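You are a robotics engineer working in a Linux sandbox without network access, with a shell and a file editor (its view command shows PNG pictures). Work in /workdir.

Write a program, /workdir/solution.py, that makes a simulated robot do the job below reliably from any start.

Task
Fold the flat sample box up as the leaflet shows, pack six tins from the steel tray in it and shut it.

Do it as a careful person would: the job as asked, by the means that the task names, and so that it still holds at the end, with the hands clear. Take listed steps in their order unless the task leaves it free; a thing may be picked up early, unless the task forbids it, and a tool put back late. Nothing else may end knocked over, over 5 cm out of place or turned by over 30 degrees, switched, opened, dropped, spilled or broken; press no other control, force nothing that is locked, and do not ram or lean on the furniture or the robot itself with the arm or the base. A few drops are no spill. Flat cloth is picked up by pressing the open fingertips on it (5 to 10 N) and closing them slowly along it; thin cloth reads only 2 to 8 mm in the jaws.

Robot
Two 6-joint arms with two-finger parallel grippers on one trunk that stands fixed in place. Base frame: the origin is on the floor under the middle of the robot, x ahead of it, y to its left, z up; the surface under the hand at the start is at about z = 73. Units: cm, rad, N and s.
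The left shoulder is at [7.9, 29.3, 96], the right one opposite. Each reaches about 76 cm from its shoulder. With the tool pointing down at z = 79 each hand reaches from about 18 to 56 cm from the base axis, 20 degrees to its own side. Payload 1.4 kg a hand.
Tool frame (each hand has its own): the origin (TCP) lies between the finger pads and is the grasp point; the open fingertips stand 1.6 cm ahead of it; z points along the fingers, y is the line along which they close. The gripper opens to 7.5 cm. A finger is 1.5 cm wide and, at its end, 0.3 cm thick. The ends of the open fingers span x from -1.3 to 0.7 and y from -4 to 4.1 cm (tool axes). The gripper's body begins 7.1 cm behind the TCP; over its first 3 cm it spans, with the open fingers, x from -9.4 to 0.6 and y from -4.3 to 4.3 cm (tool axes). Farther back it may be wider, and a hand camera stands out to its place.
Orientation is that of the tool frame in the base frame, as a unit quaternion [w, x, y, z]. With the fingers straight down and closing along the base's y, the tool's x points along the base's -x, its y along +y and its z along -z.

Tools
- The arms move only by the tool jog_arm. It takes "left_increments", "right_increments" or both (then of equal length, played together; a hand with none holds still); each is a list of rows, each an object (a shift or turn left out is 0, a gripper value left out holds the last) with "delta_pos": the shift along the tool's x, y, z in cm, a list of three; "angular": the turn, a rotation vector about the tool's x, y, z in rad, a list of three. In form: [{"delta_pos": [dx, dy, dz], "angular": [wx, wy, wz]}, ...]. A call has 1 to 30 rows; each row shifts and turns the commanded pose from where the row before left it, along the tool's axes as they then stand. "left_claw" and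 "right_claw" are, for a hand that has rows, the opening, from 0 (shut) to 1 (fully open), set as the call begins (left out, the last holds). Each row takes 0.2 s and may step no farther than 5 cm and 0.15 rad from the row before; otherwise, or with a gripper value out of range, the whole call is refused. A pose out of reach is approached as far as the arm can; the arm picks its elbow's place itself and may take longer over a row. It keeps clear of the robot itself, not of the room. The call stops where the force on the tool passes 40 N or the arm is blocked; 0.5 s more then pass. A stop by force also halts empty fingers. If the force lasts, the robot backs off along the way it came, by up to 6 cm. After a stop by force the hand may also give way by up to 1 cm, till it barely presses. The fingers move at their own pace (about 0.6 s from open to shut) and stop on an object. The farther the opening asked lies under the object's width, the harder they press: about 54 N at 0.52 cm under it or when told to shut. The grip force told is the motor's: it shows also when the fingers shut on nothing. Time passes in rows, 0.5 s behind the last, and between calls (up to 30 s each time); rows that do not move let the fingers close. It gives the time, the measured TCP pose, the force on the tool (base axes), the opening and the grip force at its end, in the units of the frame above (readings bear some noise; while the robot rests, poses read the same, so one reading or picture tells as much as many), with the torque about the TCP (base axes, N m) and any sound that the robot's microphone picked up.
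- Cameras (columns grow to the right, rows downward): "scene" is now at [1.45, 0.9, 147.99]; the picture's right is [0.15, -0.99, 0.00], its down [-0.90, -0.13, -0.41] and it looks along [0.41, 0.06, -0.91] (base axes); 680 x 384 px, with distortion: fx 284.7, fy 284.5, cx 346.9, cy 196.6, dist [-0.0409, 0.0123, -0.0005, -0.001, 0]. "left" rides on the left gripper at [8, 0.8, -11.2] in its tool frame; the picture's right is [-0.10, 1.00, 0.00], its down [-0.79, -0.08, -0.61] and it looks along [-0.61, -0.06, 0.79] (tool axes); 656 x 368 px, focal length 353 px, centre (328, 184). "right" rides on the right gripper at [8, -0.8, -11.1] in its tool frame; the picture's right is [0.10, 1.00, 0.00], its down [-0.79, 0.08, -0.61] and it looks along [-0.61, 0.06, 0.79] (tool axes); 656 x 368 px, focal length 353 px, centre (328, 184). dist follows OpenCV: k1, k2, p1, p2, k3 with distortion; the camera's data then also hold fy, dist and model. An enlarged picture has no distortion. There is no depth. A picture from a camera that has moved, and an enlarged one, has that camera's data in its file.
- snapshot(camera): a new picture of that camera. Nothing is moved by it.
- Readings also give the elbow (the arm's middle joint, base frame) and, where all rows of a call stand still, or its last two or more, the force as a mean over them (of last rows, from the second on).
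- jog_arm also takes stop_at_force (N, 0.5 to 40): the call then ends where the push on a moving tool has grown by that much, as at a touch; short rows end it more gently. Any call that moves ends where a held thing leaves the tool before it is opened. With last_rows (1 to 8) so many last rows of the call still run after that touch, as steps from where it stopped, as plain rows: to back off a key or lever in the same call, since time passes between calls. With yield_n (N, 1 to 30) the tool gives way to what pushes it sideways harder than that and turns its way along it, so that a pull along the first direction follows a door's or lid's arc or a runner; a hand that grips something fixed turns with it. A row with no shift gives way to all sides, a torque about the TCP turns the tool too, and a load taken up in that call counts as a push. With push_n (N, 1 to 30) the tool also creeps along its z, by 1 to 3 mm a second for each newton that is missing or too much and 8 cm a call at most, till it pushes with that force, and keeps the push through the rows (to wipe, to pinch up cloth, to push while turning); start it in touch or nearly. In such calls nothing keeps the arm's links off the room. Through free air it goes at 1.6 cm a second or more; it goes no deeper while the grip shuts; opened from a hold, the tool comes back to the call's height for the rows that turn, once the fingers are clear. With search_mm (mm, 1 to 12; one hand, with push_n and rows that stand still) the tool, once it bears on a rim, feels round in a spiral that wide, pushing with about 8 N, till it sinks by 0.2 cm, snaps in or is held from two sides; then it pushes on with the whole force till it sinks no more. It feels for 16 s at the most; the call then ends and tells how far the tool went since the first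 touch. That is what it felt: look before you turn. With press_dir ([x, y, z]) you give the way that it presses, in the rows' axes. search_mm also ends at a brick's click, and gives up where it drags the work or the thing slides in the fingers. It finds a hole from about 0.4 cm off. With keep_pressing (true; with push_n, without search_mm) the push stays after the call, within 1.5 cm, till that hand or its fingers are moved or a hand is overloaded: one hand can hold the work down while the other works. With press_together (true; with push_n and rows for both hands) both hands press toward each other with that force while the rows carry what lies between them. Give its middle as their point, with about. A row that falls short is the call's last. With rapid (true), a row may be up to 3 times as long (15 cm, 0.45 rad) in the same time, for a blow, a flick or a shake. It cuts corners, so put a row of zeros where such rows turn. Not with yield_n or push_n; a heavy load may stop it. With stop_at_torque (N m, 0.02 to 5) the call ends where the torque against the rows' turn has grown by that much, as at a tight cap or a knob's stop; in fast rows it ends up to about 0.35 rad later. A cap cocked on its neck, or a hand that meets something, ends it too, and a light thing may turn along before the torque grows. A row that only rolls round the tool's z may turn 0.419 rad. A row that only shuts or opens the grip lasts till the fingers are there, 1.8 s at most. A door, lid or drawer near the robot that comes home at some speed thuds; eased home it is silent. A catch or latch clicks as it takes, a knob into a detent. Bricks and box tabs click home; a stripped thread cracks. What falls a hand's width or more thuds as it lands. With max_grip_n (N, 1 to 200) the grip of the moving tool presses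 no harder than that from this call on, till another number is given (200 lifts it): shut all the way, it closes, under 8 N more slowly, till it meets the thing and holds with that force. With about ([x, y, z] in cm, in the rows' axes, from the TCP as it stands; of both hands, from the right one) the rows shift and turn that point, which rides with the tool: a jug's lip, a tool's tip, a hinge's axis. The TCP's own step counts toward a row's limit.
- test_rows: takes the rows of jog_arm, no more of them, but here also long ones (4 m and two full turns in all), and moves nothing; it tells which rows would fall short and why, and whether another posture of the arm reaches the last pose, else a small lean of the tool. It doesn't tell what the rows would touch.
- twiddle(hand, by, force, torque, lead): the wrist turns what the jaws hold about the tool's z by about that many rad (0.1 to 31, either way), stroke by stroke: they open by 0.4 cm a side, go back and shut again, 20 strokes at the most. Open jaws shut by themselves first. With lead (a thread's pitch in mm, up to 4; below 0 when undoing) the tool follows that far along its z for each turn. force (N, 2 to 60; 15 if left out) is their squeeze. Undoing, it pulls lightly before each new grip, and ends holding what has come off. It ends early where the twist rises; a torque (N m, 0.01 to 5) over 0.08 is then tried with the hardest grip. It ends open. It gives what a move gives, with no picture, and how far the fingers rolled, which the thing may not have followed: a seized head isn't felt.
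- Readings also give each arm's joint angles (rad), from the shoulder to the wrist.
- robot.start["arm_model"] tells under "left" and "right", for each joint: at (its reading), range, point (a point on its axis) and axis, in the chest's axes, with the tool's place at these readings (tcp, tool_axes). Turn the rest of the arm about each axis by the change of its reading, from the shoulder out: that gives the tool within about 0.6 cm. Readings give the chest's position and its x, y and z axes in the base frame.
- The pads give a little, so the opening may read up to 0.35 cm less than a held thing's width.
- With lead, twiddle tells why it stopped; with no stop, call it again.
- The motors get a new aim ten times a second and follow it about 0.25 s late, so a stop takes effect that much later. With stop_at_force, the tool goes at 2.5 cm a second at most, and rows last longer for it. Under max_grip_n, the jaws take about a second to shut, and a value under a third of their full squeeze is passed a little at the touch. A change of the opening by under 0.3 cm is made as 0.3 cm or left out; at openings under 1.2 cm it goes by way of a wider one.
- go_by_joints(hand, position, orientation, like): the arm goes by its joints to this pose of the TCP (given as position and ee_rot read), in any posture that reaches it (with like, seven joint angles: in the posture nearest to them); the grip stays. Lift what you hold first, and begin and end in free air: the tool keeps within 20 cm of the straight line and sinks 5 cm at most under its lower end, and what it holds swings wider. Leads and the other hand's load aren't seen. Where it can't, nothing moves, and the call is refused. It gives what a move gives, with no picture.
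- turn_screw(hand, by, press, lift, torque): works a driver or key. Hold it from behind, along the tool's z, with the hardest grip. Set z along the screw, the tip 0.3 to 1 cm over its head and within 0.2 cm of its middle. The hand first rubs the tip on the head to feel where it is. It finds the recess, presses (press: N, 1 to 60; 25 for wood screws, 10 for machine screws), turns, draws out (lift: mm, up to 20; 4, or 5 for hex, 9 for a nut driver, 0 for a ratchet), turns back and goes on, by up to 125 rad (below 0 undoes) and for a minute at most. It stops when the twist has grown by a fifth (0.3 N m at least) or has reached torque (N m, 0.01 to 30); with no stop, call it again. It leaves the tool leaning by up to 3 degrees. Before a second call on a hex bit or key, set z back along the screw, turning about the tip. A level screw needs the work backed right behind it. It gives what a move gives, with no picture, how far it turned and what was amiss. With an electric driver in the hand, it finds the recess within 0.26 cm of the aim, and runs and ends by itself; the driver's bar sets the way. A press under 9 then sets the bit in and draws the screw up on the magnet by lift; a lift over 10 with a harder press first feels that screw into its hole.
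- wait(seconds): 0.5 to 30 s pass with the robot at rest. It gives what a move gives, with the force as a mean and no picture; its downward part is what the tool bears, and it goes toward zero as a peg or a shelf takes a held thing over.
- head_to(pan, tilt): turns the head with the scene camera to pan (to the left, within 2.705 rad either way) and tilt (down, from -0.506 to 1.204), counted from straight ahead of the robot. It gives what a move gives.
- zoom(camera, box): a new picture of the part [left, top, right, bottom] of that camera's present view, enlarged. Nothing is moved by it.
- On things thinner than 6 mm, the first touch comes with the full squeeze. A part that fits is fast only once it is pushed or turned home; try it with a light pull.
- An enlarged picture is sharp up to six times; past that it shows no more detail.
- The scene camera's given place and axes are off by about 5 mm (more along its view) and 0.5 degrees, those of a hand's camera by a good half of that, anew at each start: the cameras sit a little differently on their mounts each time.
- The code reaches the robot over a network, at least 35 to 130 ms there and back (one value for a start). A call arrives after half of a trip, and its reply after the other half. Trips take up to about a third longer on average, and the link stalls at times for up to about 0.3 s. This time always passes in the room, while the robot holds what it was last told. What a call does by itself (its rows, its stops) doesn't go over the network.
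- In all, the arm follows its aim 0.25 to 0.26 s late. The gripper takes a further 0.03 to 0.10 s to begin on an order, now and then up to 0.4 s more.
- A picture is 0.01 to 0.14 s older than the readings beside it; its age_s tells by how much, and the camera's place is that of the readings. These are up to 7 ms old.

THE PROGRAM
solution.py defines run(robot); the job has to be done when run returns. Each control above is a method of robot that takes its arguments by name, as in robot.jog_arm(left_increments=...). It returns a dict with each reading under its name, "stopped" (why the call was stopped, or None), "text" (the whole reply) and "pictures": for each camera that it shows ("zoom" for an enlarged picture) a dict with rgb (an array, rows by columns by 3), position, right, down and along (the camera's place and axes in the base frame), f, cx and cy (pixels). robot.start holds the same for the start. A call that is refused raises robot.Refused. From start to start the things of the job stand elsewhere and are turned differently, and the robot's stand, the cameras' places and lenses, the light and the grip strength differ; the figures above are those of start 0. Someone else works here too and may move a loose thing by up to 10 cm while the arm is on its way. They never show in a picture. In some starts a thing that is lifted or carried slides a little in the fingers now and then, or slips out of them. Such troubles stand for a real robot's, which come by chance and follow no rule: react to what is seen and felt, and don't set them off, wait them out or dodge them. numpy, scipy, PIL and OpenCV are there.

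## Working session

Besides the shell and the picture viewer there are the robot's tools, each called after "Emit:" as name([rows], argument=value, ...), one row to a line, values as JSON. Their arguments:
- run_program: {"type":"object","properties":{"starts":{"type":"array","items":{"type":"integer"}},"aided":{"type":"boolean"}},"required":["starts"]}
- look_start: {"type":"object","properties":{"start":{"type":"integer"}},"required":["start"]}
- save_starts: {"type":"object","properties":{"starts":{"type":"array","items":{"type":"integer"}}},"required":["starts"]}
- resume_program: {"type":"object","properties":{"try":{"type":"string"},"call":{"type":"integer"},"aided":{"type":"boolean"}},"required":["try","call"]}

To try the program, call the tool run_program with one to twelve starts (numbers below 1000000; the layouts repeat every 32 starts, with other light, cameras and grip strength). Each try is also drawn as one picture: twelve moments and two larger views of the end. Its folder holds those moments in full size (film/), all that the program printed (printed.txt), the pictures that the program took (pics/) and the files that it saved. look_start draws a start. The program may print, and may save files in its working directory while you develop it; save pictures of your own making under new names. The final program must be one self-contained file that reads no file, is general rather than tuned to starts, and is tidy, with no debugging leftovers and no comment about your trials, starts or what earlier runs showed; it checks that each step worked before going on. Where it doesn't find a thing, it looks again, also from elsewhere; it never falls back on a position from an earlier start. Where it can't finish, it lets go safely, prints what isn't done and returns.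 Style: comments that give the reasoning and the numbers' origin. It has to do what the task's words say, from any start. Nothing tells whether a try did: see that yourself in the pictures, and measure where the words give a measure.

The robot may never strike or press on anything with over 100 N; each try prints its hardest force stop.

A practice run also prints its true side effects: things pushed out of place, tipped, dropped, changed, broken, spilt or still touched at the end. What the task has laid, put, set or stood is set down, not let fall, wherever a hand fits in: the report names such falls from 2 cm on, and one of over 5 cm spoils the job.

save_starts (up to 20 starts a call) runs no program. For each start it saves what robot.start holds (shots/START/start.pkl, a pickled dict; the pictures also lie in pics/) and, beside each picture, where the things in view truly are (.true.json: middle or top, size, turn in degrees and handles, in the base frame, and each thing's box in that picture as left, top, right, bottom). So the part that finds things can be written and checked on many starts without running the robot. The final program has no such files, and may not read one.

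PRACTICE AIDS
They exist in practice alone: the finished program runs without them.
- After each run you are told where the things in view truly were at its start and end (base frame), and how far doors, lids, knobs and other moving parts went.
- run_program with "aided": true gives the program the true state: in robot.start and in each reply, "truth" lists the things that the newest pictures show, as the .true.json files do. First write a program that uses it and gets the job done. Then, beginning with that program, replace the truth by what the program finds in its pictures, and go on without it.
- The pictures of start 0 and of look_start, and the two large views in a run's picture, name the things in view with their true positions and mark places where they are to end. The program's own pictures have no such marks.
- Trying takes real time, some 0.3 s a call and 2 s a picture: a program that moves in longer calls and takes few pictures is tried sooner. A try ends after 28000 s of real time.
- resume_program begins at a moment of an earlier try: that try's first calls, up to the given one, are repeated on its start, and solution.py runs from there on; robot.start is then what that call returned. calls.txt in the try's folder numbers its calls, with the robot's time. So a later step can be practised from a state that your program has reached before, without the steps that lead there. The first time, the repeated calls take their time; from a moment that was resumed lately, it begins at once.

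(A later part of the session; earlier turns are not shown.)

```bash
cd /workdir; cat dev/src/e_zroom.py dev/src/f_rig.py
```

```text
# ---------------------------------------------------------------- keeping clear
def finger_section(z):
    """A finger's slanted edge (x) and its thickness at this z."""
    zs, slanted, _, thick = np.array(FINGER[::-1]).T
    return np.interp(z, zs, slanted), np.interp(z, zs, thick)


def build_balls():
    """Balls that cover the hand: x, y, z, radius, room to keep, and which jaw carries them (or 0)."""
    balls = []
    for z in (1.45, 0.9, 0.3, -0.4, -1.2, -2.1, -3.1, -4.3, -5.6):
        slanted, thick = finger_section(z)
        radius = thick / 2
        for x in np.linspace(slanted + radius, 0.7 - radius, 2 + int((0.7 - slanted) / max(1.0, thick))):
            balls += [(x, side * radius, z, radius, 0.25 + 0.05 * (1.6 - z), side) for side in (1, -1)]
    balls += [(x, y, -8.3, 1.9, 0.8, 0) for x in (-7.6, -5.3, -3.1, -0.9) for y in (-3, 0, 3)]
    balls += [(-4.4, 0, -12.5, 3.4, 1.2, 0), (-4.4, 0, -16.6, 4.3, 1.5, 0), (8.1, 0, -12.4, 3.5, 1.2, 0),
              (1, 0, -13.5, 1.7, 1.2, 0), (4, 0, -13.5, 1.7, 1.2, 0)]
    return np.array(balls)


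HAND_BALLS = build_balls()
LINK_RADII = np.array([6, 6, 6, 6.5, 5.5, 5, 5, 5, 5])
RADII = np.r_[HAND_BALLS[:, 3], LINK_RADII]
KEEP = np.r_[HAND_BALLS[:, 4], np.full(len(LINK_RADII), 1.5)]
ON_FINGER = np.r_[HAND_BALLS[:, 5] != 0, np.zeros(len(LINK_RADII), bool)]
AT_TIP = np.r_[HAND_BALLS[:, 2] > 0, np.zeros(len(LINK_RADII), bool)]
ON_HAND = np.arange(len(RADII)) < len(HAND_BALLS)
# The robot stops its arms well short of each other and of its body; test_rows tells by how much.
APART = RADII + np.r_[np.where(HAND_BALLS[:-5, 5] != 0, 1.25, 1.5), 1.25, 3.5, 1, 1, 1, np.full(len(LINK_RADII), 2.1)]
BULKY = (RADII > 0.7) | (np.r_[HAND_BALLS[:, 2], LINK_RADII * 0] > 1)
ROBOT_BODY = [Slab([(-20, -52), (16.5, -52), (16.5, 52), (-20, 52)], 82.5, 91),  # the plate that carries the arms
              Slab([(-8, -8), (8, -8), (8, 8), (-8, 8)], 0, 160)]  # the trunk and the head's mast


def arm_balls(hand, poses, q, opening):
    """The centres of the balls that cover hand and arm, for any number of poses."""
    local = HAND_BALLS[:, :3] + np.outer(HAND_BALLS[:, 5], Y) * opening / 2
    on_hand = np.einsum("...ij,nj->...ni", poses[..., :3, :3], local) + poses[..., None, :3, 3]
    out = np.stack([np.cos(q[..., 0]), SIGN[hand] * np.sin(q[..., 0]), 0 * q[..., 0]], -1)
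    shoulder = arm_base(hand) + SHOULDER_OUT * out + SHOULDER_Z * Z
    lean, slope = q[..., 1:2], q[..., 1:2] + q[..., 2:3] - FOREARM_BEND
    elbow = shoulder + UPPER_ARM * (np.sin(lean) * out + np.cos(lean) * Z)
    wrist = elbow + FOREARM * (np.sin(slope) * out + np.cos(slope) * Z)
    links = [shoulder + t * (elbow - shoulder) for t in (0.25, 0.5, 0.75, 1)] + [elbow + t * (wrist - elbow) for t in np.linspace(0.2, 1, 5)]
    return np.concatenate([on_hand, np.stack(links, -2)], -2)


class Stage:
    """One moment of a move: the jaws' opening, the panels' places, what the fingers may touch, and the other arm's balls."""

    def __init__(self, opening, frames, touched=(), other=None):
        self.opening, self.frames, self.touched, self.other = opening, frames, touched, other


class Room:
    """The table's front edge and the things that stand about."""

    def __init__(self, edge, things):
        self.edge, self.things = edge, things
        self.loose = []  # the middles of the tins outside the box
        self.packed = []  # and of those in it, in its frame
        self.table = Slab([(edge, -150), (200, -150), (200, 150), (edge, 150)], 0, TABLE_Z)

    def put_tray(self, middle, yaw):
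        """The tray measures 24 by 16 cm, and its rim is 1.2 cm high."""
        def slab(x, y, height):
            return Slab(apply(frame(rot(Z * yaw), [*middle[:2], 0]), box_corners(x, y, (0,))[[0, 1, 3, 2]])[:, :2], TABLE_Z, TABLE_Z + height)

        self.things["tray"] = slab((-12, 12), (-8, 8), TRAY_FLOOR)
        for s in (1, -1):
            self.things["tray's end", s] = slab((11.6 * s, 12 * s), (-8, 8), 1.2)
            self.things["tray's side", s] = slab((-12, 12), (7.6 * s, 8 * s), 1.2)

    def obstacles(self):
        return [*self.things.values(), *map(Drum, self.loose)]

    def has_room_for(self, frames, gap):
        """Would the box lie safely on the table like this, and clear of the other things?"""
        outline = place_cuts(frames, np.arange(0, len(CUT_PANEL), 4))[0]
        floor = apply(frames["floor"], [[0, 0, 0], [0, -6, 0]])  # the lid draws the weight 6 cm back
        return floor[0, 0] > self.edge + 6 + gap and floor[1, 0] > self.edge + 3 + gap and \
            all(slab.distance(outline).min() > gap for slab in self.obstacles())

    def places(self, best):
        """Poses for the box on the table, beginning with the best (x, y, yaw)."""
        grid = np.mgrid[36:51:2, -31:0:2, -15:36:10].reshape(3, -1).T
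        away = np.abs((grid - best) / [2, 2, 8]).sum(1)
        return [frame(rot(Z * rad(yaw)), [x, y, TABLE_Z]) for x, y, yaw in grid[np.argsort(away)]]

    def spare(self, hand, poses, stages):
        """For each candidate's poses (one per stage): the least room to spare, in cm.

        A twentieth of a radian to a joint's limit counts as a centimetre.
        """
        q, room = arm_angles(hand, poses)
        steady = np.abs(np.diff(q, axis=1)).max((1, 2), initial=0) < 2.5
        spare = np.where(steady, 20 * room.min(1) - 1, -9.0)
        for k, stage in enumerate(stages):
            live = np.flatnonzero(spare > 0)
            balls = arm_balls(hand, poses[live, k], q[live, k], stage.opening)
            gaps = np.where(ON_FINGER & ("table" in stage.touched), 9, self.table.distance(balls))
            for slab in self.obstacles():
                gaps = np.minimum(gaps, slab.distance(balls))
            for middle in self.packed:
                gap = Drum(apply(stage.frames["floor"], middle)).distance(balls)
                gaps = np.minimum(gaps, np.where(AT_TIP & ("tin" in stage.touched), 9, gap))
            for slab in ROBOT_BODY:
                gaps = np.minimum(gaps, np.where(ON_HAND, slab.distance(balls), 99))
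            for name, panel in NET.items():
                gap = panel.distance(apply(inverse(stage.frames[name]), balls))
                gaps = np.minimum(gaps, np.where(ON_FINGER & (name in stage.touched), 9, gap))
            spare[live] = np.minimum(spare[live], (gaps - RADII - KEEP).min(1))
            if stage.other is not None and len(live):
                theirs = stage.other.reshape(-1, len(RADII), 3)[:, BULKY]
                apart = cdist(balls[:, BULKY].reshape(-1, 3), theirs.reshape(-1, 3)) - np.tile(APART[BULKY], len(theirs))
                spare[live] = np.minimum(spare[live], (apart.min(1).reshape(len(live), -1) - APART[BULKY]).min(1))
        return spare


def leanings(tilts, bearings=12, rolls=12):
    """Tool orientations: each tilt from straight down, toward every bearing, at every roll."""
    down = np.diag([-1.0, 1, -1])
    return np.array([rot(rad(tilt) * np.array([np.cos(b), np.sin(b), 0])) @ rot(Z * roll) @ down
                     for tilt in tilts for b in np.linspace(0, 2 * np.pi, bearings if tilt else 1, endpoint=False)
                     for roll in np.linspace(0, 2 * np.pi, rolls, endpoint=False)])


def slant(turns):
    return np.arccos(-turns[..., 2, 2].clip(-1, 1))


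def frames_of(turns, places):
    poses = np.zeros(np.broadcast_shapes(turns.shape[:-2], np.shape(places)[:-1]) + (4, 4))
    poses[..., :3, :3], poses[..., :3, 3], poses[..., 3, 3] = turns, places, 1
    return poses


def finger_edges(opening, sides=(1, -1)):
    """Points along the four long edges of the fingers, in the tool frame."""
    z = np.arange(1.6, -6.2, -0.25)
    slanted, thick = finger_section(z)
    return np.vstack([np.column_stack([x, side * (opening / 2 + y), z])
                      for side in sides for x in (slanted, 0 * z + 0.7) for y in (0 * z, thick)])


def touching(turns, place, name, point, face, opening=0.0, sides=(1, -1)):
    """Tool poses with the fingertips at a point of a panel, drawn back till they just touch it.

    Place is the panel's frame, and face is 1 for its upper face and -1 for its underside.
    Also gives how far up the finger the touch may come, if angles are off by 5 degrees.
    """
    tip = np.array([0, np.mean(sides) * (opening / 2 + 0.14), TIP])
    local = finger_edges(opening, sides) - tip
    edges = local @ np.swapaxes(place[:3, :3].T @ turns, 1, 2) + [*point, 0]
    depths = np.where(NET[name].outside(edges) < 0, -face * edges[..., 2], -9)
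    up = -local[(depths - 0.09 * local[:, 2]).argmax(1), 2]
    seat = np.array([*point, CARD * (face > 0)]) + np.outer(face * np.maximum(depths.max(1), 0), Z)
    return frames_of(turns, apply(place, seat) - turns @ tip), up


# ---------------------------------------------------------------- moving and looking
class Trouble(Exception):
    """A step did not go as it should."""


def shifted(pose, by):
    return frame(pose[:3, :3], pose[:3, 3] + by)


def between(a, b, share):
    turn = rot(share * rotvec(a[:3, :3].T @ b[:3, :3]))
    return frame(a[:3, :3] @ turn, a[:3, 3] + share * (b[:3, 3] - a[:3, 3]))


def gap_between(a, b):
    """Distance and angle between two poses."""
    return np.linalg.norm(b[:3, 3] - a[:3, 3]), np.linalg.norm(rotvec(a[:3, :3].T @ b[:3, :3]))


def read_pose(reply, hand):
    return frame(Rotation.from_quat(np.roll(reply[hand + "_ee_rot"], -1)).as_matrix(), reply[hand + "_position"])


STIFFNESS = np.array([300.0, 380.0, 290.0, 13.0, 11.0, 12.0])  # N m per rad
GIVE = 0.01  # cm per N that pads and gears give, unseen by the readings
TIN_GRIP = np.array([-0.25, 0, 0.9])  # where a tin's axis crosses the pads
OTHER = {"left": "right", "right": "left"}
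# Where the hands wait: high, and out of the head camera's way.
PARKED = {"left": frame(axes(-Z, [-1, -0.3, 0]), [30, 38, 99]), "right": frame(axes(-Z, -X), [32, -46, 99])}


class Rig:
    """The robot's calls in terms of true poses, and the world model kept up with them."""

    def __init__(self, robot):
        self.robot, self.world = robot, World()
        self.last = robot.start
        self.world.note_readings(self.last)
        self.aim = {hand: read_pose(self.last, hand) for hand in HANDS}  # as commanded
        self.room = Room(0, {})
        self.held = {}  # the true poses of hands that hold the box
        self.carrying = set()  # the hands that have a tin

    def call(self, name, **arguments):
        reply = getattr(self.robot, name)(**arguments)
        if "left_position" in reply:
            self.last = reply
            self.world.note_readings(reply)
        return reply

    def command(self, hand, pose, push=None, at=None):
        """What to command for the tool to be at this pose while it pushes with a force at a point."""
        if push is None:
            return self.world.reading_for(hand, pose)
        reading = self.world.reading_for(hand, shifted(pose, GIVE * push))
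        q = arm_angles(hand, reading)[0]
        unloaded, points, joint_axes = arm_chain(hand, q)
        at = apply(pose, TIP * Z) if at is None else at
        torque = np.sum(joint_axes * np.cross(at - points, push), 1) / 100
        return arm_chain(hand, q + torque / STIFFNESS)[0] @ inverse(unloaded) @ reading

    def play(self, paths, speed, **options):
        """Run through commanded poses, both hands in step, at about speed cm/s."""
        paths = {hand: [self.aim[hand], *path] for hand, path in paths.items()}
        legs = max(map(len, paths.values())) - 1
        rows = {hand: [path[0]] for hand, path in paths.items()}
        for leg in range(legs):
            ends = {hand: (path[min(leg, len(path) - 1)], path[min(leg + 1, len(path) - 1)]) for hand, path in paths.items()}
            shift, turn = np.max([gap_between(*pair) for pair in ends.values()], 0)
            count = int(max(1, np.ceil(max(shift, 8 * turn) / (0.2 * speed)), np.ceil(max(shift / 4.5, turn / 0.14))))
            for hand, pair in ends.items():
                rows[hand] += [between(*pair, (k + 1) / count) for k in range(count)]
        total = max(map(len, rows.values())) - 1
        for first in range(0, total, 30):
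            steps = {hand + "_increments": [{"delta_pos": d[:3, 3].tolist(), "angular": rotvec(d[:3, :3]).tolist()}
                                            for d in (inverse(a) @ b for a, b in zip(poses[first:first + 30], poses[first + 1:]))]
                     for hand, poses in rows.items()}
            reply = self.call("jog_arm", **steps, **options)
            cut_short = reply["stopped"] or "out of reach" in reply["text"]
            for hand in rows:
                self.aim[hand] = read_pose(reply, hand) if cut_short else rows[hand][min(first + 30, total)]
            if cut_short:
                raise Trouble(reply["stopped"] or "a pose was out of reach")
        return reply

    def move(self, hand, poses, speed=10, opening=None, grip=None, push=None):
        options = {} if opening is None else {hand + "_claw": float(np.clip(opening / OPEN, 0, 1))}
        if grip is not None:
            options["max_grip_n"] = grip
        return self.play({hand: [self.command(hand, pose, push) for pose in np.reshape(poses, (-1, 4, 4))]}, speed, **options)

    def set_jaws(self, hand, opening, grip=None, rows=3):
        options = {hand + "_claw": float(np.clip(opening / OPEN, 0, 1)), **({} if grip is None else {"max_grip_n": grip})}
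        return self.play({hand: [self.aim[hand]] * rows}, 10, **options)

    def force(self, hand):
        return np.array(self.last[hand + "_wrist_force"])

    def bear_down(self, hand, pose, at, force, split=None):
        """Press on something level, by feel. Gives the pose at which the tool just bears.

        With split (a level direction and a distance), both open fingertips are
        to bear: the hand is rocked till the load lies that far from between them.
        """
        _, points, joint_axes = arm_chain(hand, arm_angles(hand, pose)[0])
        levers = np.cross(joint_axes, at - points)
        stiffness = np.linalg.inv(levers.T @ (levers / STIFFNESS[:, None]) / 100 + GIVE * np.eye(3))[2, 2]
        # The tips must stick before the joints are commanded to take a load, or they would stray.
        for sink in 3 / stiffness + np.arange(8) * max(0.2, 5 / stiffness):
            self.move(hand, shifted(pose, -sink * Z), speed=3)
            if self.force(hand)[2] > 6:
                break
        else:
            raise Trouble("nothing to press on")
        sink, rock, step = sink - (self.force(hand)[2] - 1) / stiffness, 0.0, 0.0
        axis, most = np.cross(split[0], Z) if split else X, 1.0
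        for _ in range(6):
            seated = shifted(turn_about(at, rock * axis) @ pose, -sink * Z)
            self.play({hand: [self.command(hand, seated, -force * Z, at)]}, 4)
            felt = self.force(hand)[2] - 1
            off = 100 * (self.last[hand + "_moment"] @ axis) / max(felt, 8) - split[1] if split else 0.0
            # Once both tips bear, a degree moves the load from one to the other, so the steps halve.
            most /= 2 if off * step < 0 else 1
            # Beyond the table's edge the second tip never bears; 2.4 degrees put it well below the card.
            step = 0.0 if -2 < off < 0.8 else np.clip(rock + rad(most) * np.sign(off), -0.07, 0.042) - rock
            if abs(felt - force) < 4 and abs(step) < 0.003:
                break
            sink += np.clip((force - felt) / stiffness, -0.4, 0.4) - 0.25 * OPEN * min(step, 0)
            rock += step
        return seated

    def steer(self, targets, speed=7, push=None, **options):
        """A step to true poses under a load that changes slowly, as that of a yielding crease does.

        Each joint is commanded as far beyond its goal as it last trailed its command.
        """
        paths = {}
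        for hand, pose in targets.items():
            trail = arm_angles(hand, self.aim[hand])[0] - arm_angles(hand, read_pose(self.last, hand))[0]
            reading = self.command(hand, pose, (push or {}).get(hand))
            q = arm_angles(hand, reading)[0]
            paths[hand] = [arm_chain(hand, q + trail)[0] @ inverse(arm_chain(hand, q)[0]) @ reading]
        return self.play(paths, speed, **options)

    def here(self, hand):
        """The true pose at which the tool is meant to rest."""
        return self.world.pose_for(hand, self.aim[hand])

    def balls(self, hand):
        return arm_balls(hand, self.world.tool(hand), self.world.true_joints(hand), self.world.opening[hand])

    def route(self, hand, goal, opening):
        """The shortest clear way through free air: straight in the joints, by way of a place near each end."""
        start = self.here(hand)
        stage = Stage(max(opening, self.world.opening[hand]), self.world.frames(), other=self.balls(OTHER[hand]))
        # An end that is a little tight must not rule out every way.
        need = min(0.3, self.room.spare(hand, np.array([[start], [goal]]), [stage]).min() - 0.15)

        def line(a, b):
            return np.array([arm_chain(hand, a + t * (b - a))[0] for t in np.linspace(0, 1, 2 + int(np.abs(b - a).max() / 0.07))[1:]])

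        def clear(a, b):
            return self.room.spare(hand, line(a, b)[:, None], [stage]).min() >= need

        def around(pose):
            """Joint angles for the pose, and for places higher up, drawn back and aside that can be reached from it."""
            inward = unit((arm_base(hand) - pose[:3, 3]) * [1, 1, 0])
            shifts = [height * (Z + share * inward) for height in (0, 6, 12, 20) for share in (0, 0.6)]
            shifts += [height * Z + way for height in (0, 5) for way in (-5 * pose[:3, 2], -10 * pose[:3, 2], 7 * X, -7 * X, 7 * Y, -7 * Y)]
            q, room = arm_angles(hand, frames_of(pose[:3, :3], pose[:3, 3] + np.array(shifts[1:])))
            return [q[0]] + [via for via in q[1:][room[1:] > 0.06] if clear(q[0], via)]

        def ways():
            yield arm_angles(hand, np.array([start, goal]))[0]
            firsts, lasts = around(start), around(goal)
            for middle in ([], [arm_angles(hand, PARKED[hand])[0]]):
                found = [np.array([firsts[0], a, *middle, b, lasts[0]]) for a in firsts for b in lasts]
                yield from sorted(found, key=lambda q: np.linalg.norm(np.diff(q, axis=0), axis=1).sum())[::1 + len(found) // 150]

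        for q in ways():
            legs = [(a, b) for a, b in zip(q, q[1:]) if np.any(a != b)]
            if all(clear(a, b) for a, b in sorted(legs, key=lambda leg: -np.abs(leg[0] - leg[1]).max())):
                return [pose for a, b in legs for pose in line(a, b)][:-1] + [goal]
        return None

    def travel(self, hand, goal, opening=None):
        opening = self.world.opening[hand] if opening is None else opening
        poses = self.route(hand, goal, opening)
        if poses is None and gap_between(self.here(OTHER[hand]), PARKED[OTHER[hand]])[0] > 3 and OTHER[hand] not in self.held:
            self.travel(OTHER[hand], PARKED[OTHER[hand]])
            poses = self.route(hand, goal, opening)
        if poses is None:
            raise Trouble(f"no clear way for the {hand} hand")
        self.move(hand, [*poses[:-1][1::2], poses[-1]], speed=22, opening=opening)
        # In free air the tool follows within 0.5 cm; more means that a stop has changed the robot's command.
        shift, turn = gap_between(self.aim[hand], read_pose(self.last, hand))
        if shift > 0.7 or turn > 0.03:
            self.aim[hand] = read_pose(self.last, hand)
            self.move(hand, goal)

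    def snap(self, camera):
        return self.masked(camera, self.call("snapshot", camera=camera)["pictures"][camera])

    def masked(self, camera, picture):
        """A view in which the tins in the box and in the hand hide the card."""
        view = self.world.view(camera, picture)
        view.bare = view.hidden.copy()
        tins = [apply(self.world.box(), middle) for middle in self.room.packed]
        for middle in tins + [apply(self.world.tool(hand), TIN_GRIP) for hand in self.carrying]:
            view.hide(Drum(middle).corners(), self.world.camera(view), grow=4)
        return view
```

```bash
cd /workdir; sed -n 1,290p dev/src/h_skills.py
```

```text
# ---------------------------------------------------------------- ways of handling card
YIELD, SET = 15.0, 0.6  # a crease keeps this share of what it was bent beyond so many degrees
FLAT = 12  # a panel lifted by fewer degrees has its edge within a centimetre of the table


def rest_after(angle):
    return SET * max(angle - YIELD, 0)


def points_on(*panels):
    """Places for a fingertip on flat panels, 1.5 cm or more from their edges."""
    grid = np.mgrid[-7.5:8:2.5, -29.8:18:2.5].reshape(2, -1).T
    points = np.vstack([grid[NET[name].outside(grid) < -1.5] for name in panels])
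    return np.column_stack([points, np.full(len(points), CARD)])


DOUBLE_WALL = ("front", "rim", "inner", "near front ear", "far front ear")
WALL_HEIGHT = 5.3
WALL_TOP = np.array([[u, 7.3, WALL_HEIGHT] for u in (0, 3, -3, 6, -6)])  # places for a fingertip on it, once it is locked
# The back wall's and the lid's angles once the wings have entered; the wings' roots then hold the back wall against its ears.
SHUTTING = [(87, 65), (86, 70), (86, 75), (86, 80), (86, 84), (87, 93)]
TUCK_V = 6.2  # the inner wall's face is at 6.8


def front_shape(front, bend):
    """The creases' angles for a bend at the front wall's top: its first crease takes most of it, up to a right angle."""
    inner = max(min(0.35 * bend, 21), bend - 92)
    return {"front": front, "rim": bend - inner, "inner": inner}


def jaw_turn(out, lean, flip, skew):
    """Tool axes with the jaws closing across a crease; a positive lean points the fingers outward."""
    z = np.sin(rad(lean)) * out - np.cos(rad(lean)) * Z
    y = flip * (np.cos(rad(lean)) * out + np.sin(rad(lean)) * Z)
    return np.column_stack([np.cross(y, z), y, z]) @ rot(Y * rad(skew))


def pinch_states(rest, length, top):
    """One fold of a panel in the jaws: the anchor's distance from the crease, and (lean, opening, angle)s.

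    The inner fingertip is pressed on the parent panel, the outer pad takes the
    panel's edge. Under 28 degrees the edge sticks to the pad and leaning the hand
    lifts it. Above that it slides, so shutting lays the panel against the pad,
    and from there the outer fingertip can roll it down toward the anchor.
    """
    reach, height = length * np.cos(rad(rest)), length * np.sin(rad(rest))
    back = min(OPEN - reach - (0.4 if rest < FLAT else 0.6), length + 0.9)
    first = -2.3 if rest < FLAT else 2.0  # a flat edge needs the outer tip down on the table
    states = [(first, back + reach, rest)]
    if rest < 28:
        for lean in np.linspace(first, 30 if rest < FLAT else 42, 5)[1:]:
            slope = np.arcsin(min((height + 0.1 + back * np.sin(rad(lean))) / length, 0.85))
            states.append((lean, back * np.cos(rad(lean)) + length * np.cos(slope), lean + deg(slope)))
            if states[-1][2] > top:
                break
        return back, states
    # The jaws are quicker than the arm, so they never shut while the hand leans: that would ram the outer tip down.
    lean = np.clip(top - 90, first, 40 if back > 4.3 else 30)
    states += [(first, back + 0.5, 86), (lean, back + 0.5, 86 + 0.6 * lean), (lean, back * np.cos(rad(lean)) + CARD / 2, lean + 90)]
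    if back > 4.3 and top > lean + 94:
        top = min(top, deg(np.arccos(max((0.1 - back) / length, -1))))
        for angle in np.linspace(lean + 90, top, 2 + int((top - lean - 90) / 14))[1:]:
            across, up = rolled_tip(back, lean, angle)
            states.append((deg(np.arctan2(up, across)), np.hypot(up, across), angle))
    return back, states


def rolled_tip(back, lean, angle):
    """Where the outer fingertip is, seen from the anchor, when it has rolled the panel on from lying on the leaning pad."""
    lever = back * np.sin(rad(lean))
    return (back + lever * np.cos(rad(angle)) + CARD / 2 * np.sin(rad(angle)),
            lever * np.sin(rad(angle)) - CARD / 2 * (1 + np.cos(rad(angle))))


class Pinch:
    """The plan of one such fold."""

    def __init__(self, world, name, back, states, hand, along, flip, skew):
        self.world, self.name, self.back, self.states = world, name, back, states
        self.hand, self.along, self.flip, self.skew = hand, along, flip, skew

    def anchor(self, box):
        panel = NET[self.name]
        return apply(box, panel.pivot + self.along * np.abs(panel.axis) - self.back * panel.outward + CARD / 2 * Z)

    def pose(self, box, lean, opening, lift=0.0):
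        turn = jaw_turn(box[:3, :3] @ NET[self.name].outward, lean, self.flip, self.skew)
        corner = 0.05 - 0.65 * np.sign(self.skew)
        return frame(turn, self.anchor(box) + lift * Z - turn @ [corner, -self.flip * opening / 2, TIP])


class Push:
    """The plan of a push: the tool's poses and the push's directions in the box frame."""

    def __init__(self, merit, hand, poses, stages, normals):
        self.merit, self.hand, self.poses, self.stages, self.normals = merit, hand, poses, stages, normals


class Hands(Rig):
    def choose(self, hand, poses, stages, cost, batch=250):
        """The best candidate by its cost and its room to spare: (merit, index), or None."""
        q, room = arm_angles(hand, poses)
        cost = cost + 0.15 * np.abs(q[:, 0] - self.world.joints[hand]).max(1)
        order = [k for k in np.argsort(cost) if room[k].min() > 0.05]
        best = None
        for first in range(0, len(order), batch):
            some = np.array(order[first:first + batch])
            if best and best[0] > 1 - cost[some[0]] - 0.3:
                break
            spare = self.room.spare(hand, poses[some], stages)
            merit = np.where(spare > 0, np.minimum(spare, 1) - cost[some], -np.inf)
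            if np.isfinite(merit.max()):
                best = max(best or (-np.inf,), (merit.max(), some[merit.argmax()]))
        return best

    def folded(self, box, **changes):
        return panel_frames({**self.world.angles(), **changes}, box)

    def plan_pinch(self, box, name, length, top, places):
        pair = ("rim", "inner") if name == "rim" else (name,)
        angles = self.world.angles()
        rest = sum(angles[part] for part in pair)
        back, states = pinch_states(rest, length, top)
        touched = ("table", NET[name].parent, *(other for other in NET if CARRIED[name][list(NET).index(other)]))
        keys = [(states[0][0], OPEN, rest, length + 1.5), (states[0][0], OPEN, rest, 0)] + [(*state, 0) for state in states[-3:]]
        stages = [Stage(opening, self.folded(box, **{part: angle / len(pair) for part in pair}), touched)
                  for _, opening, angle, _ in keys]
        best = None
        for hand in HANDS:
            plans = [Pinch(self.world, name, back, states, hand, along, flip, skew)
                     for along in places for flip in (1, -1) for skew in (0, 12, -12, 25, -25)]
            plans = [plan for plan in plans if plan.anchor(box)[0] > self.room.edge + 1.5]
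            if plans:
                poses = np.array([[plan.pose(box, lean, opening, lift) for lean, opening, _, lift in keys] for plan in plans])
                cost = np.array([abs(plan.skew) / (12 if rest < FLAT else 30) + 0.03 * abs(plan.along - places[0]) for plan in plans])
                found = self.choose(hand, poses, stages, cost)
                if found and (best is None or found[0] > best[0]):
                    best = found[0], plans[found[1]]

    def pinch(self, plan, length, press=False):
        hand, (first, width, rest) = plan.hand, plan.states[0]
        claw = hand + "_claw"
        hover = length * np.sin(rad(rest)) + 1.5
        self.travel(hand, plan.pose(self.world.box(), first, OPEN, hover), OPEN)
        self.check(hand)
        box = self.world.box()
        anchor, start = plan.anchor(box), plan.pose(box, first, OPEN)
        # The anchor holds by friction, about half of its load; a flat edge needs the most squeeze.
        force, squeeze = (26 if plan.name == "flap" else 22, 16) if rest < FLAT else (26, 9) if rest < 28 else (22, 12)
        self.move(hand, [shifted(start, hover * Z), shifted(start, 0.6 * Z)], speed=7)
        inward = -box[:3, :3] @ NET[plan.name].outward
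        found = self.bear_down(hand, start, anchor, force, (inward, 2.0) if rest < FLAT else None) @ inverse(start)

        def pressing(lean, opening, load, beside=0.0):
            return self.command(hand, found @ plan.pose(box, lean, opening), -load * Z, anchor - beside * inward)

        if rest < 28:
            # The first touch passes the limit by some 5 N, which would drag the anchor.
            self.set_jaws(hand, width - 1.2, squeeze if rest < FLAT else 5)
            self.play({hand: [pressing(lean, opening, force) for lean, opening, _ in plan.states[1:]]}, 8,
                      **{claw: (plan.states[-1][1] - 2.5) / OPEN}, max_grip_n=squeeze)
        else:
            lean, opening, _ = plan.states[2]
            self.play({hand: [pressing(first, opening, force)] * 2}, 7, **{claw: opening / OPEN}, max_grip_n=squeeze)
            self.play({hand: [pressing(share * lean, opening, force) for share in (0.4, 0.7, 1)]}, 7)
            for lean, opening, angle in plan.states[3:]:
                self.play({hand: [pressing(lean, opening, 24 if angle < 135 else 28, 0.5)] * 2}, 6,
                          **{claw: (opening - 0.12) / OPEN}, max_grip_n=20)
                self.peek(hand, 98)
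            # From 138 degrees a side's ears wedge on the card; the outer tip alone presses it on to about 150.
            for angle, tilt, load in ((150, 20, 20), (158, 12, 26), (166, 4, 30)) if press else ():
                across, up = rolled_tip(plan.back, 40, angle)
                pose, goal = found @ plan.pose(box, tilt, opening), apply(found, anchor - across * inward + up * Z)
                pose = shifted(pose, goal - apply(pose, [0, plan.flip * opening / 2, TIP]))
                self.play({hand: [self.command(hand, pose, load * (0.15 * inward - Z), goal)] * 2}, 5)
        self.peek(hand, 99)
        # The jaws ease off before the anchor lets go, or the springing panel would drag the card along.
        # They are quicker than the arm, so opening all the way at once would ram the lower tip down.
        lean, eased = 30 if press else plan.states[-1][0], min(self.world.opening[hand] + 1.2, OPEN)
        self.play({hand: [pressing(lean - 4, eased, 8)]}, 25, **{claw: eased / OPEN})
        self.play({hand: [pressing(min(lean, 20), OPEN, 5), pressing(4, OPEN, 4), pressing(4, OPEN, 0),
                          self.command(hand, plan.pose(box, 4, OPEN, length + 1.5))]}, 14, **{claw: 1.0})
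        return plan.states[-1][2]

    def plan_hold(self, box, hand, points, stages, touched=(), moves=()):
        """At which of these points (box frame) this hand can press, near the floor's middle and clear of the other hand's work."""
        away = np.linalg.norm(points[:, :2] * [2, 1], axis=1)
        points = apply(box, points)
        points, away = (a[points[:, 0] > self.room.edge + 2.5] for a in (points, away))
        turns = leanings((0, 15, 30, 42), 12, 8)
        tips = finger_edges(0)
        heights = turns[:, 2] @ tips.T
        bearing = heights < heights.min(1, keepdims=True) + 0.02
        lowest = bearing @ tips / bearing.sum(1, keepdims=True)
        turns, lowest = turns[lowest[:, 2] > 1.5], lowest[lowest[:, 2] > 1.5]
        down = frames_of(turns, points[:, None] - np.einsum("cij,cj->ci", turns, lowest)).reshape(-1, 4, 4)
        cost = np.arccos(-down[:, 2, 2].clip(-1, 1)) + 0.04 * np.repeat(away, len(turns))
        poses = np.repeat(down[:, None], len(stages) + 1, 1)
        poses[:, 0, 2, 3] += 3
        poses[:, len(stages) + 1 - len(moves):, :3, 3] += np.reshape(moves, (-1, 3)) @ box[:3, :3].T
        lying = [name for name in NET if all(stage.frames[name][2, 2] > 0.999 for stage in stages)]
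        found = self.choose(hand, poses, [Stage(0, stage.frames, ("table", "tin", *lying, *touched), stage.other) for stage in stages[:1] + stages], cost)
        return found and (found[0], inverse(box) @ down[found[1]])

    def hold(self, hand, place, force):
        """Press the card on the table with shut fingers, at a pose given in the box frame."""
        self.travel(hand, shifted(self.world.box() @ place, 3 * Z), 0)
        self.check(hand)
        pose = self.world.box() @ place
        self.move(hand, shifted(pose, 0.5 * Z), speed=7)
        self.held[hand] = self.bear_down(hand, pose, apply(pose, TIP * Z), force)

    def unhold(self, hand):
        self.move(hand, [self.held[hand], shifted(self.held.pop(hand), 3 * Z)], speed=8)

    def following(self, box, name, point, shapes, turns, openings, sides=(1, -1), touched=(), care=0.03):
        """Fingertips come down beside a panel and follow its outer face through some shapes.

        Turns holds, for each candidate, the tool's orientation in each shape. Gives
        the candidates' poses, the stages, the pushes' directions, and a cost for
        meeting the panel with the finger's side rather than its tip.
        """
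        frames = [self.folded(box, **shape) for shape in shapes]
        turns = np.broadcast_to(turns, (len(turns), len(shapes), 3, 3))
        poses, up = (np.stack(column, 1) for column in
                        zip(*(touching(turns[:, k], at[name], name, point, -1, openings[k], sides) for k, at in enumerate(frames))))
        normals = [at[name][:3, 2] for at in frames]
        poses = np.concatenate([poses[:, :1], poses], 1)
        poses[:, :2, :3, 3] -= 1.2 * unit(normals[0] * [1, 1, 0])
        lowest = (poses[:, 1, 2, :3] @ finger_edges(openings[0]).T).min(1) + poses[:, 1, 2, 3] - TABLE_Z
        poses[:, :2, 2, 3] += np.maximum(0.35 - lowest, 0)[:, None] + [2, 0]
        poses[:, 0, :3, 3] -= 3.5 * poses[:, 0, :3, 2]
        cost = (care * up).sum(1) + np.maximum(0.35 - lowest, 0)
        stages = [Stage(opening, at, (name, *touched)) for opening, at in zip(openings, frames)]
        stages[0].touched += ("table",)
        return poses, [Stage(openings[0], frames[0]), *stages], [normals[0], *normals], cost

    def best_push(self, box, hand, poses, stages, normals, cost):
        found = self.choose(hand, poses, stages, cost)
        return found and Push(found[0], hand, inverse(box) @ poses[found[1]], stages, np.array(normals) @ box[:3, :3])

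    def sweep(self, box, push):
        return np.array([arm_balls(push.hand, pose, arm_angles(push.hand, pose)[0], stage.opening)
                         for pose, stage in zip(box @ push.poses, push.stages)])

    def with_holder(self, box, pushes, points, touched=(), moves=()):
        """The best of these pushes for which the other hand can hold the card: (push, the holder's pose)."""
        best = None
        for push in sorted(filter(None, pushes), key=lambda push: -push.merit)[:3]:
            sweep = self.sweep(box, push)
            still = len(sweep) - len(moves)
            stages = [Stage(0, push.stages[0].frames, other=sweep[:still]), *push.stages[still - 1:0:-2]]
            stages += [Stage(0, push.stages[k].frames, other=sweep[k - 1:k + 1]) for k in range(still, len(sweep))]
            found = self.plan_hold(box, OTHER[push.hand], points, stages, touched, moves)
            if found and (best is None or found[0] + push.merit > best[0]):
                best = found[0] + push.merit, (push, found[1])

    def gripping(self, box, name, way, points, shapes, opening, touched=()):
        """A hand comes from a direction (of the flat net), takes a panel by its faces and leads it through shapes.

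        Points gives the grip's place for each of the hand's two ways round. The
        first shape is the present one, the last but one is passed on the way
        back, and in the last the jaws let go. Gives the best plan for each hand.
        """
        options = [(flip, skew) for flip in (1, -1) for skew in (0, 12, -12, 24, -24)]
        grips = np.array([frame(axes(-way, flip * np.cross(Z, way)) @ rot(Y * rad(skew)), [*points[flip], CARD / 2])
                          for flip, skew in options])
        frames = [self.folded(box, **shape) for shape in shapes[:1] + shapes + shapes[-1:]]
        poses = np.stack([at[name] @ grips for at in frames], 1)
        poses[:, :2, :3, :3] = poses[:, 2:3, :3, :3]
        for k in (0, -1):
            poses[:, k, :3, 3] += 4.2 * frames[k][name][:3, :3] @ way
        stages = [Stage(width, at, (name, NET[name].parent, *touched))
                  for width, at in zip([opening] * 2 + [CARD] * (len(shapes) - 2) + [2.0] * 2, frames)]
        cost = np.array([abs(skew) / 30 + opening / 7 for _, skew in options])
        return [self.best_push(box, hand, poses, stages, [Z] * len(stages), cost) for hand in HANDS]

    def turn(self, plan):
        hand = plan.hand
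        self.travel(hand, self.world.box() @ plan.poses[0], plan.stages[0].opening)
        self.check(hand)
        poses = self.world.box() @ plan.poses
        self.move(hand, poses[:2], speed=7)
        self.move(hand, [between(poses[1], poses[2], share) for share in (0.25, 0.5, 0.75, 1, 1)], opening=0, grip=30)
        self.peek(hand, 30)
        self.move(hand, poses[3:-3], speed=8)
```

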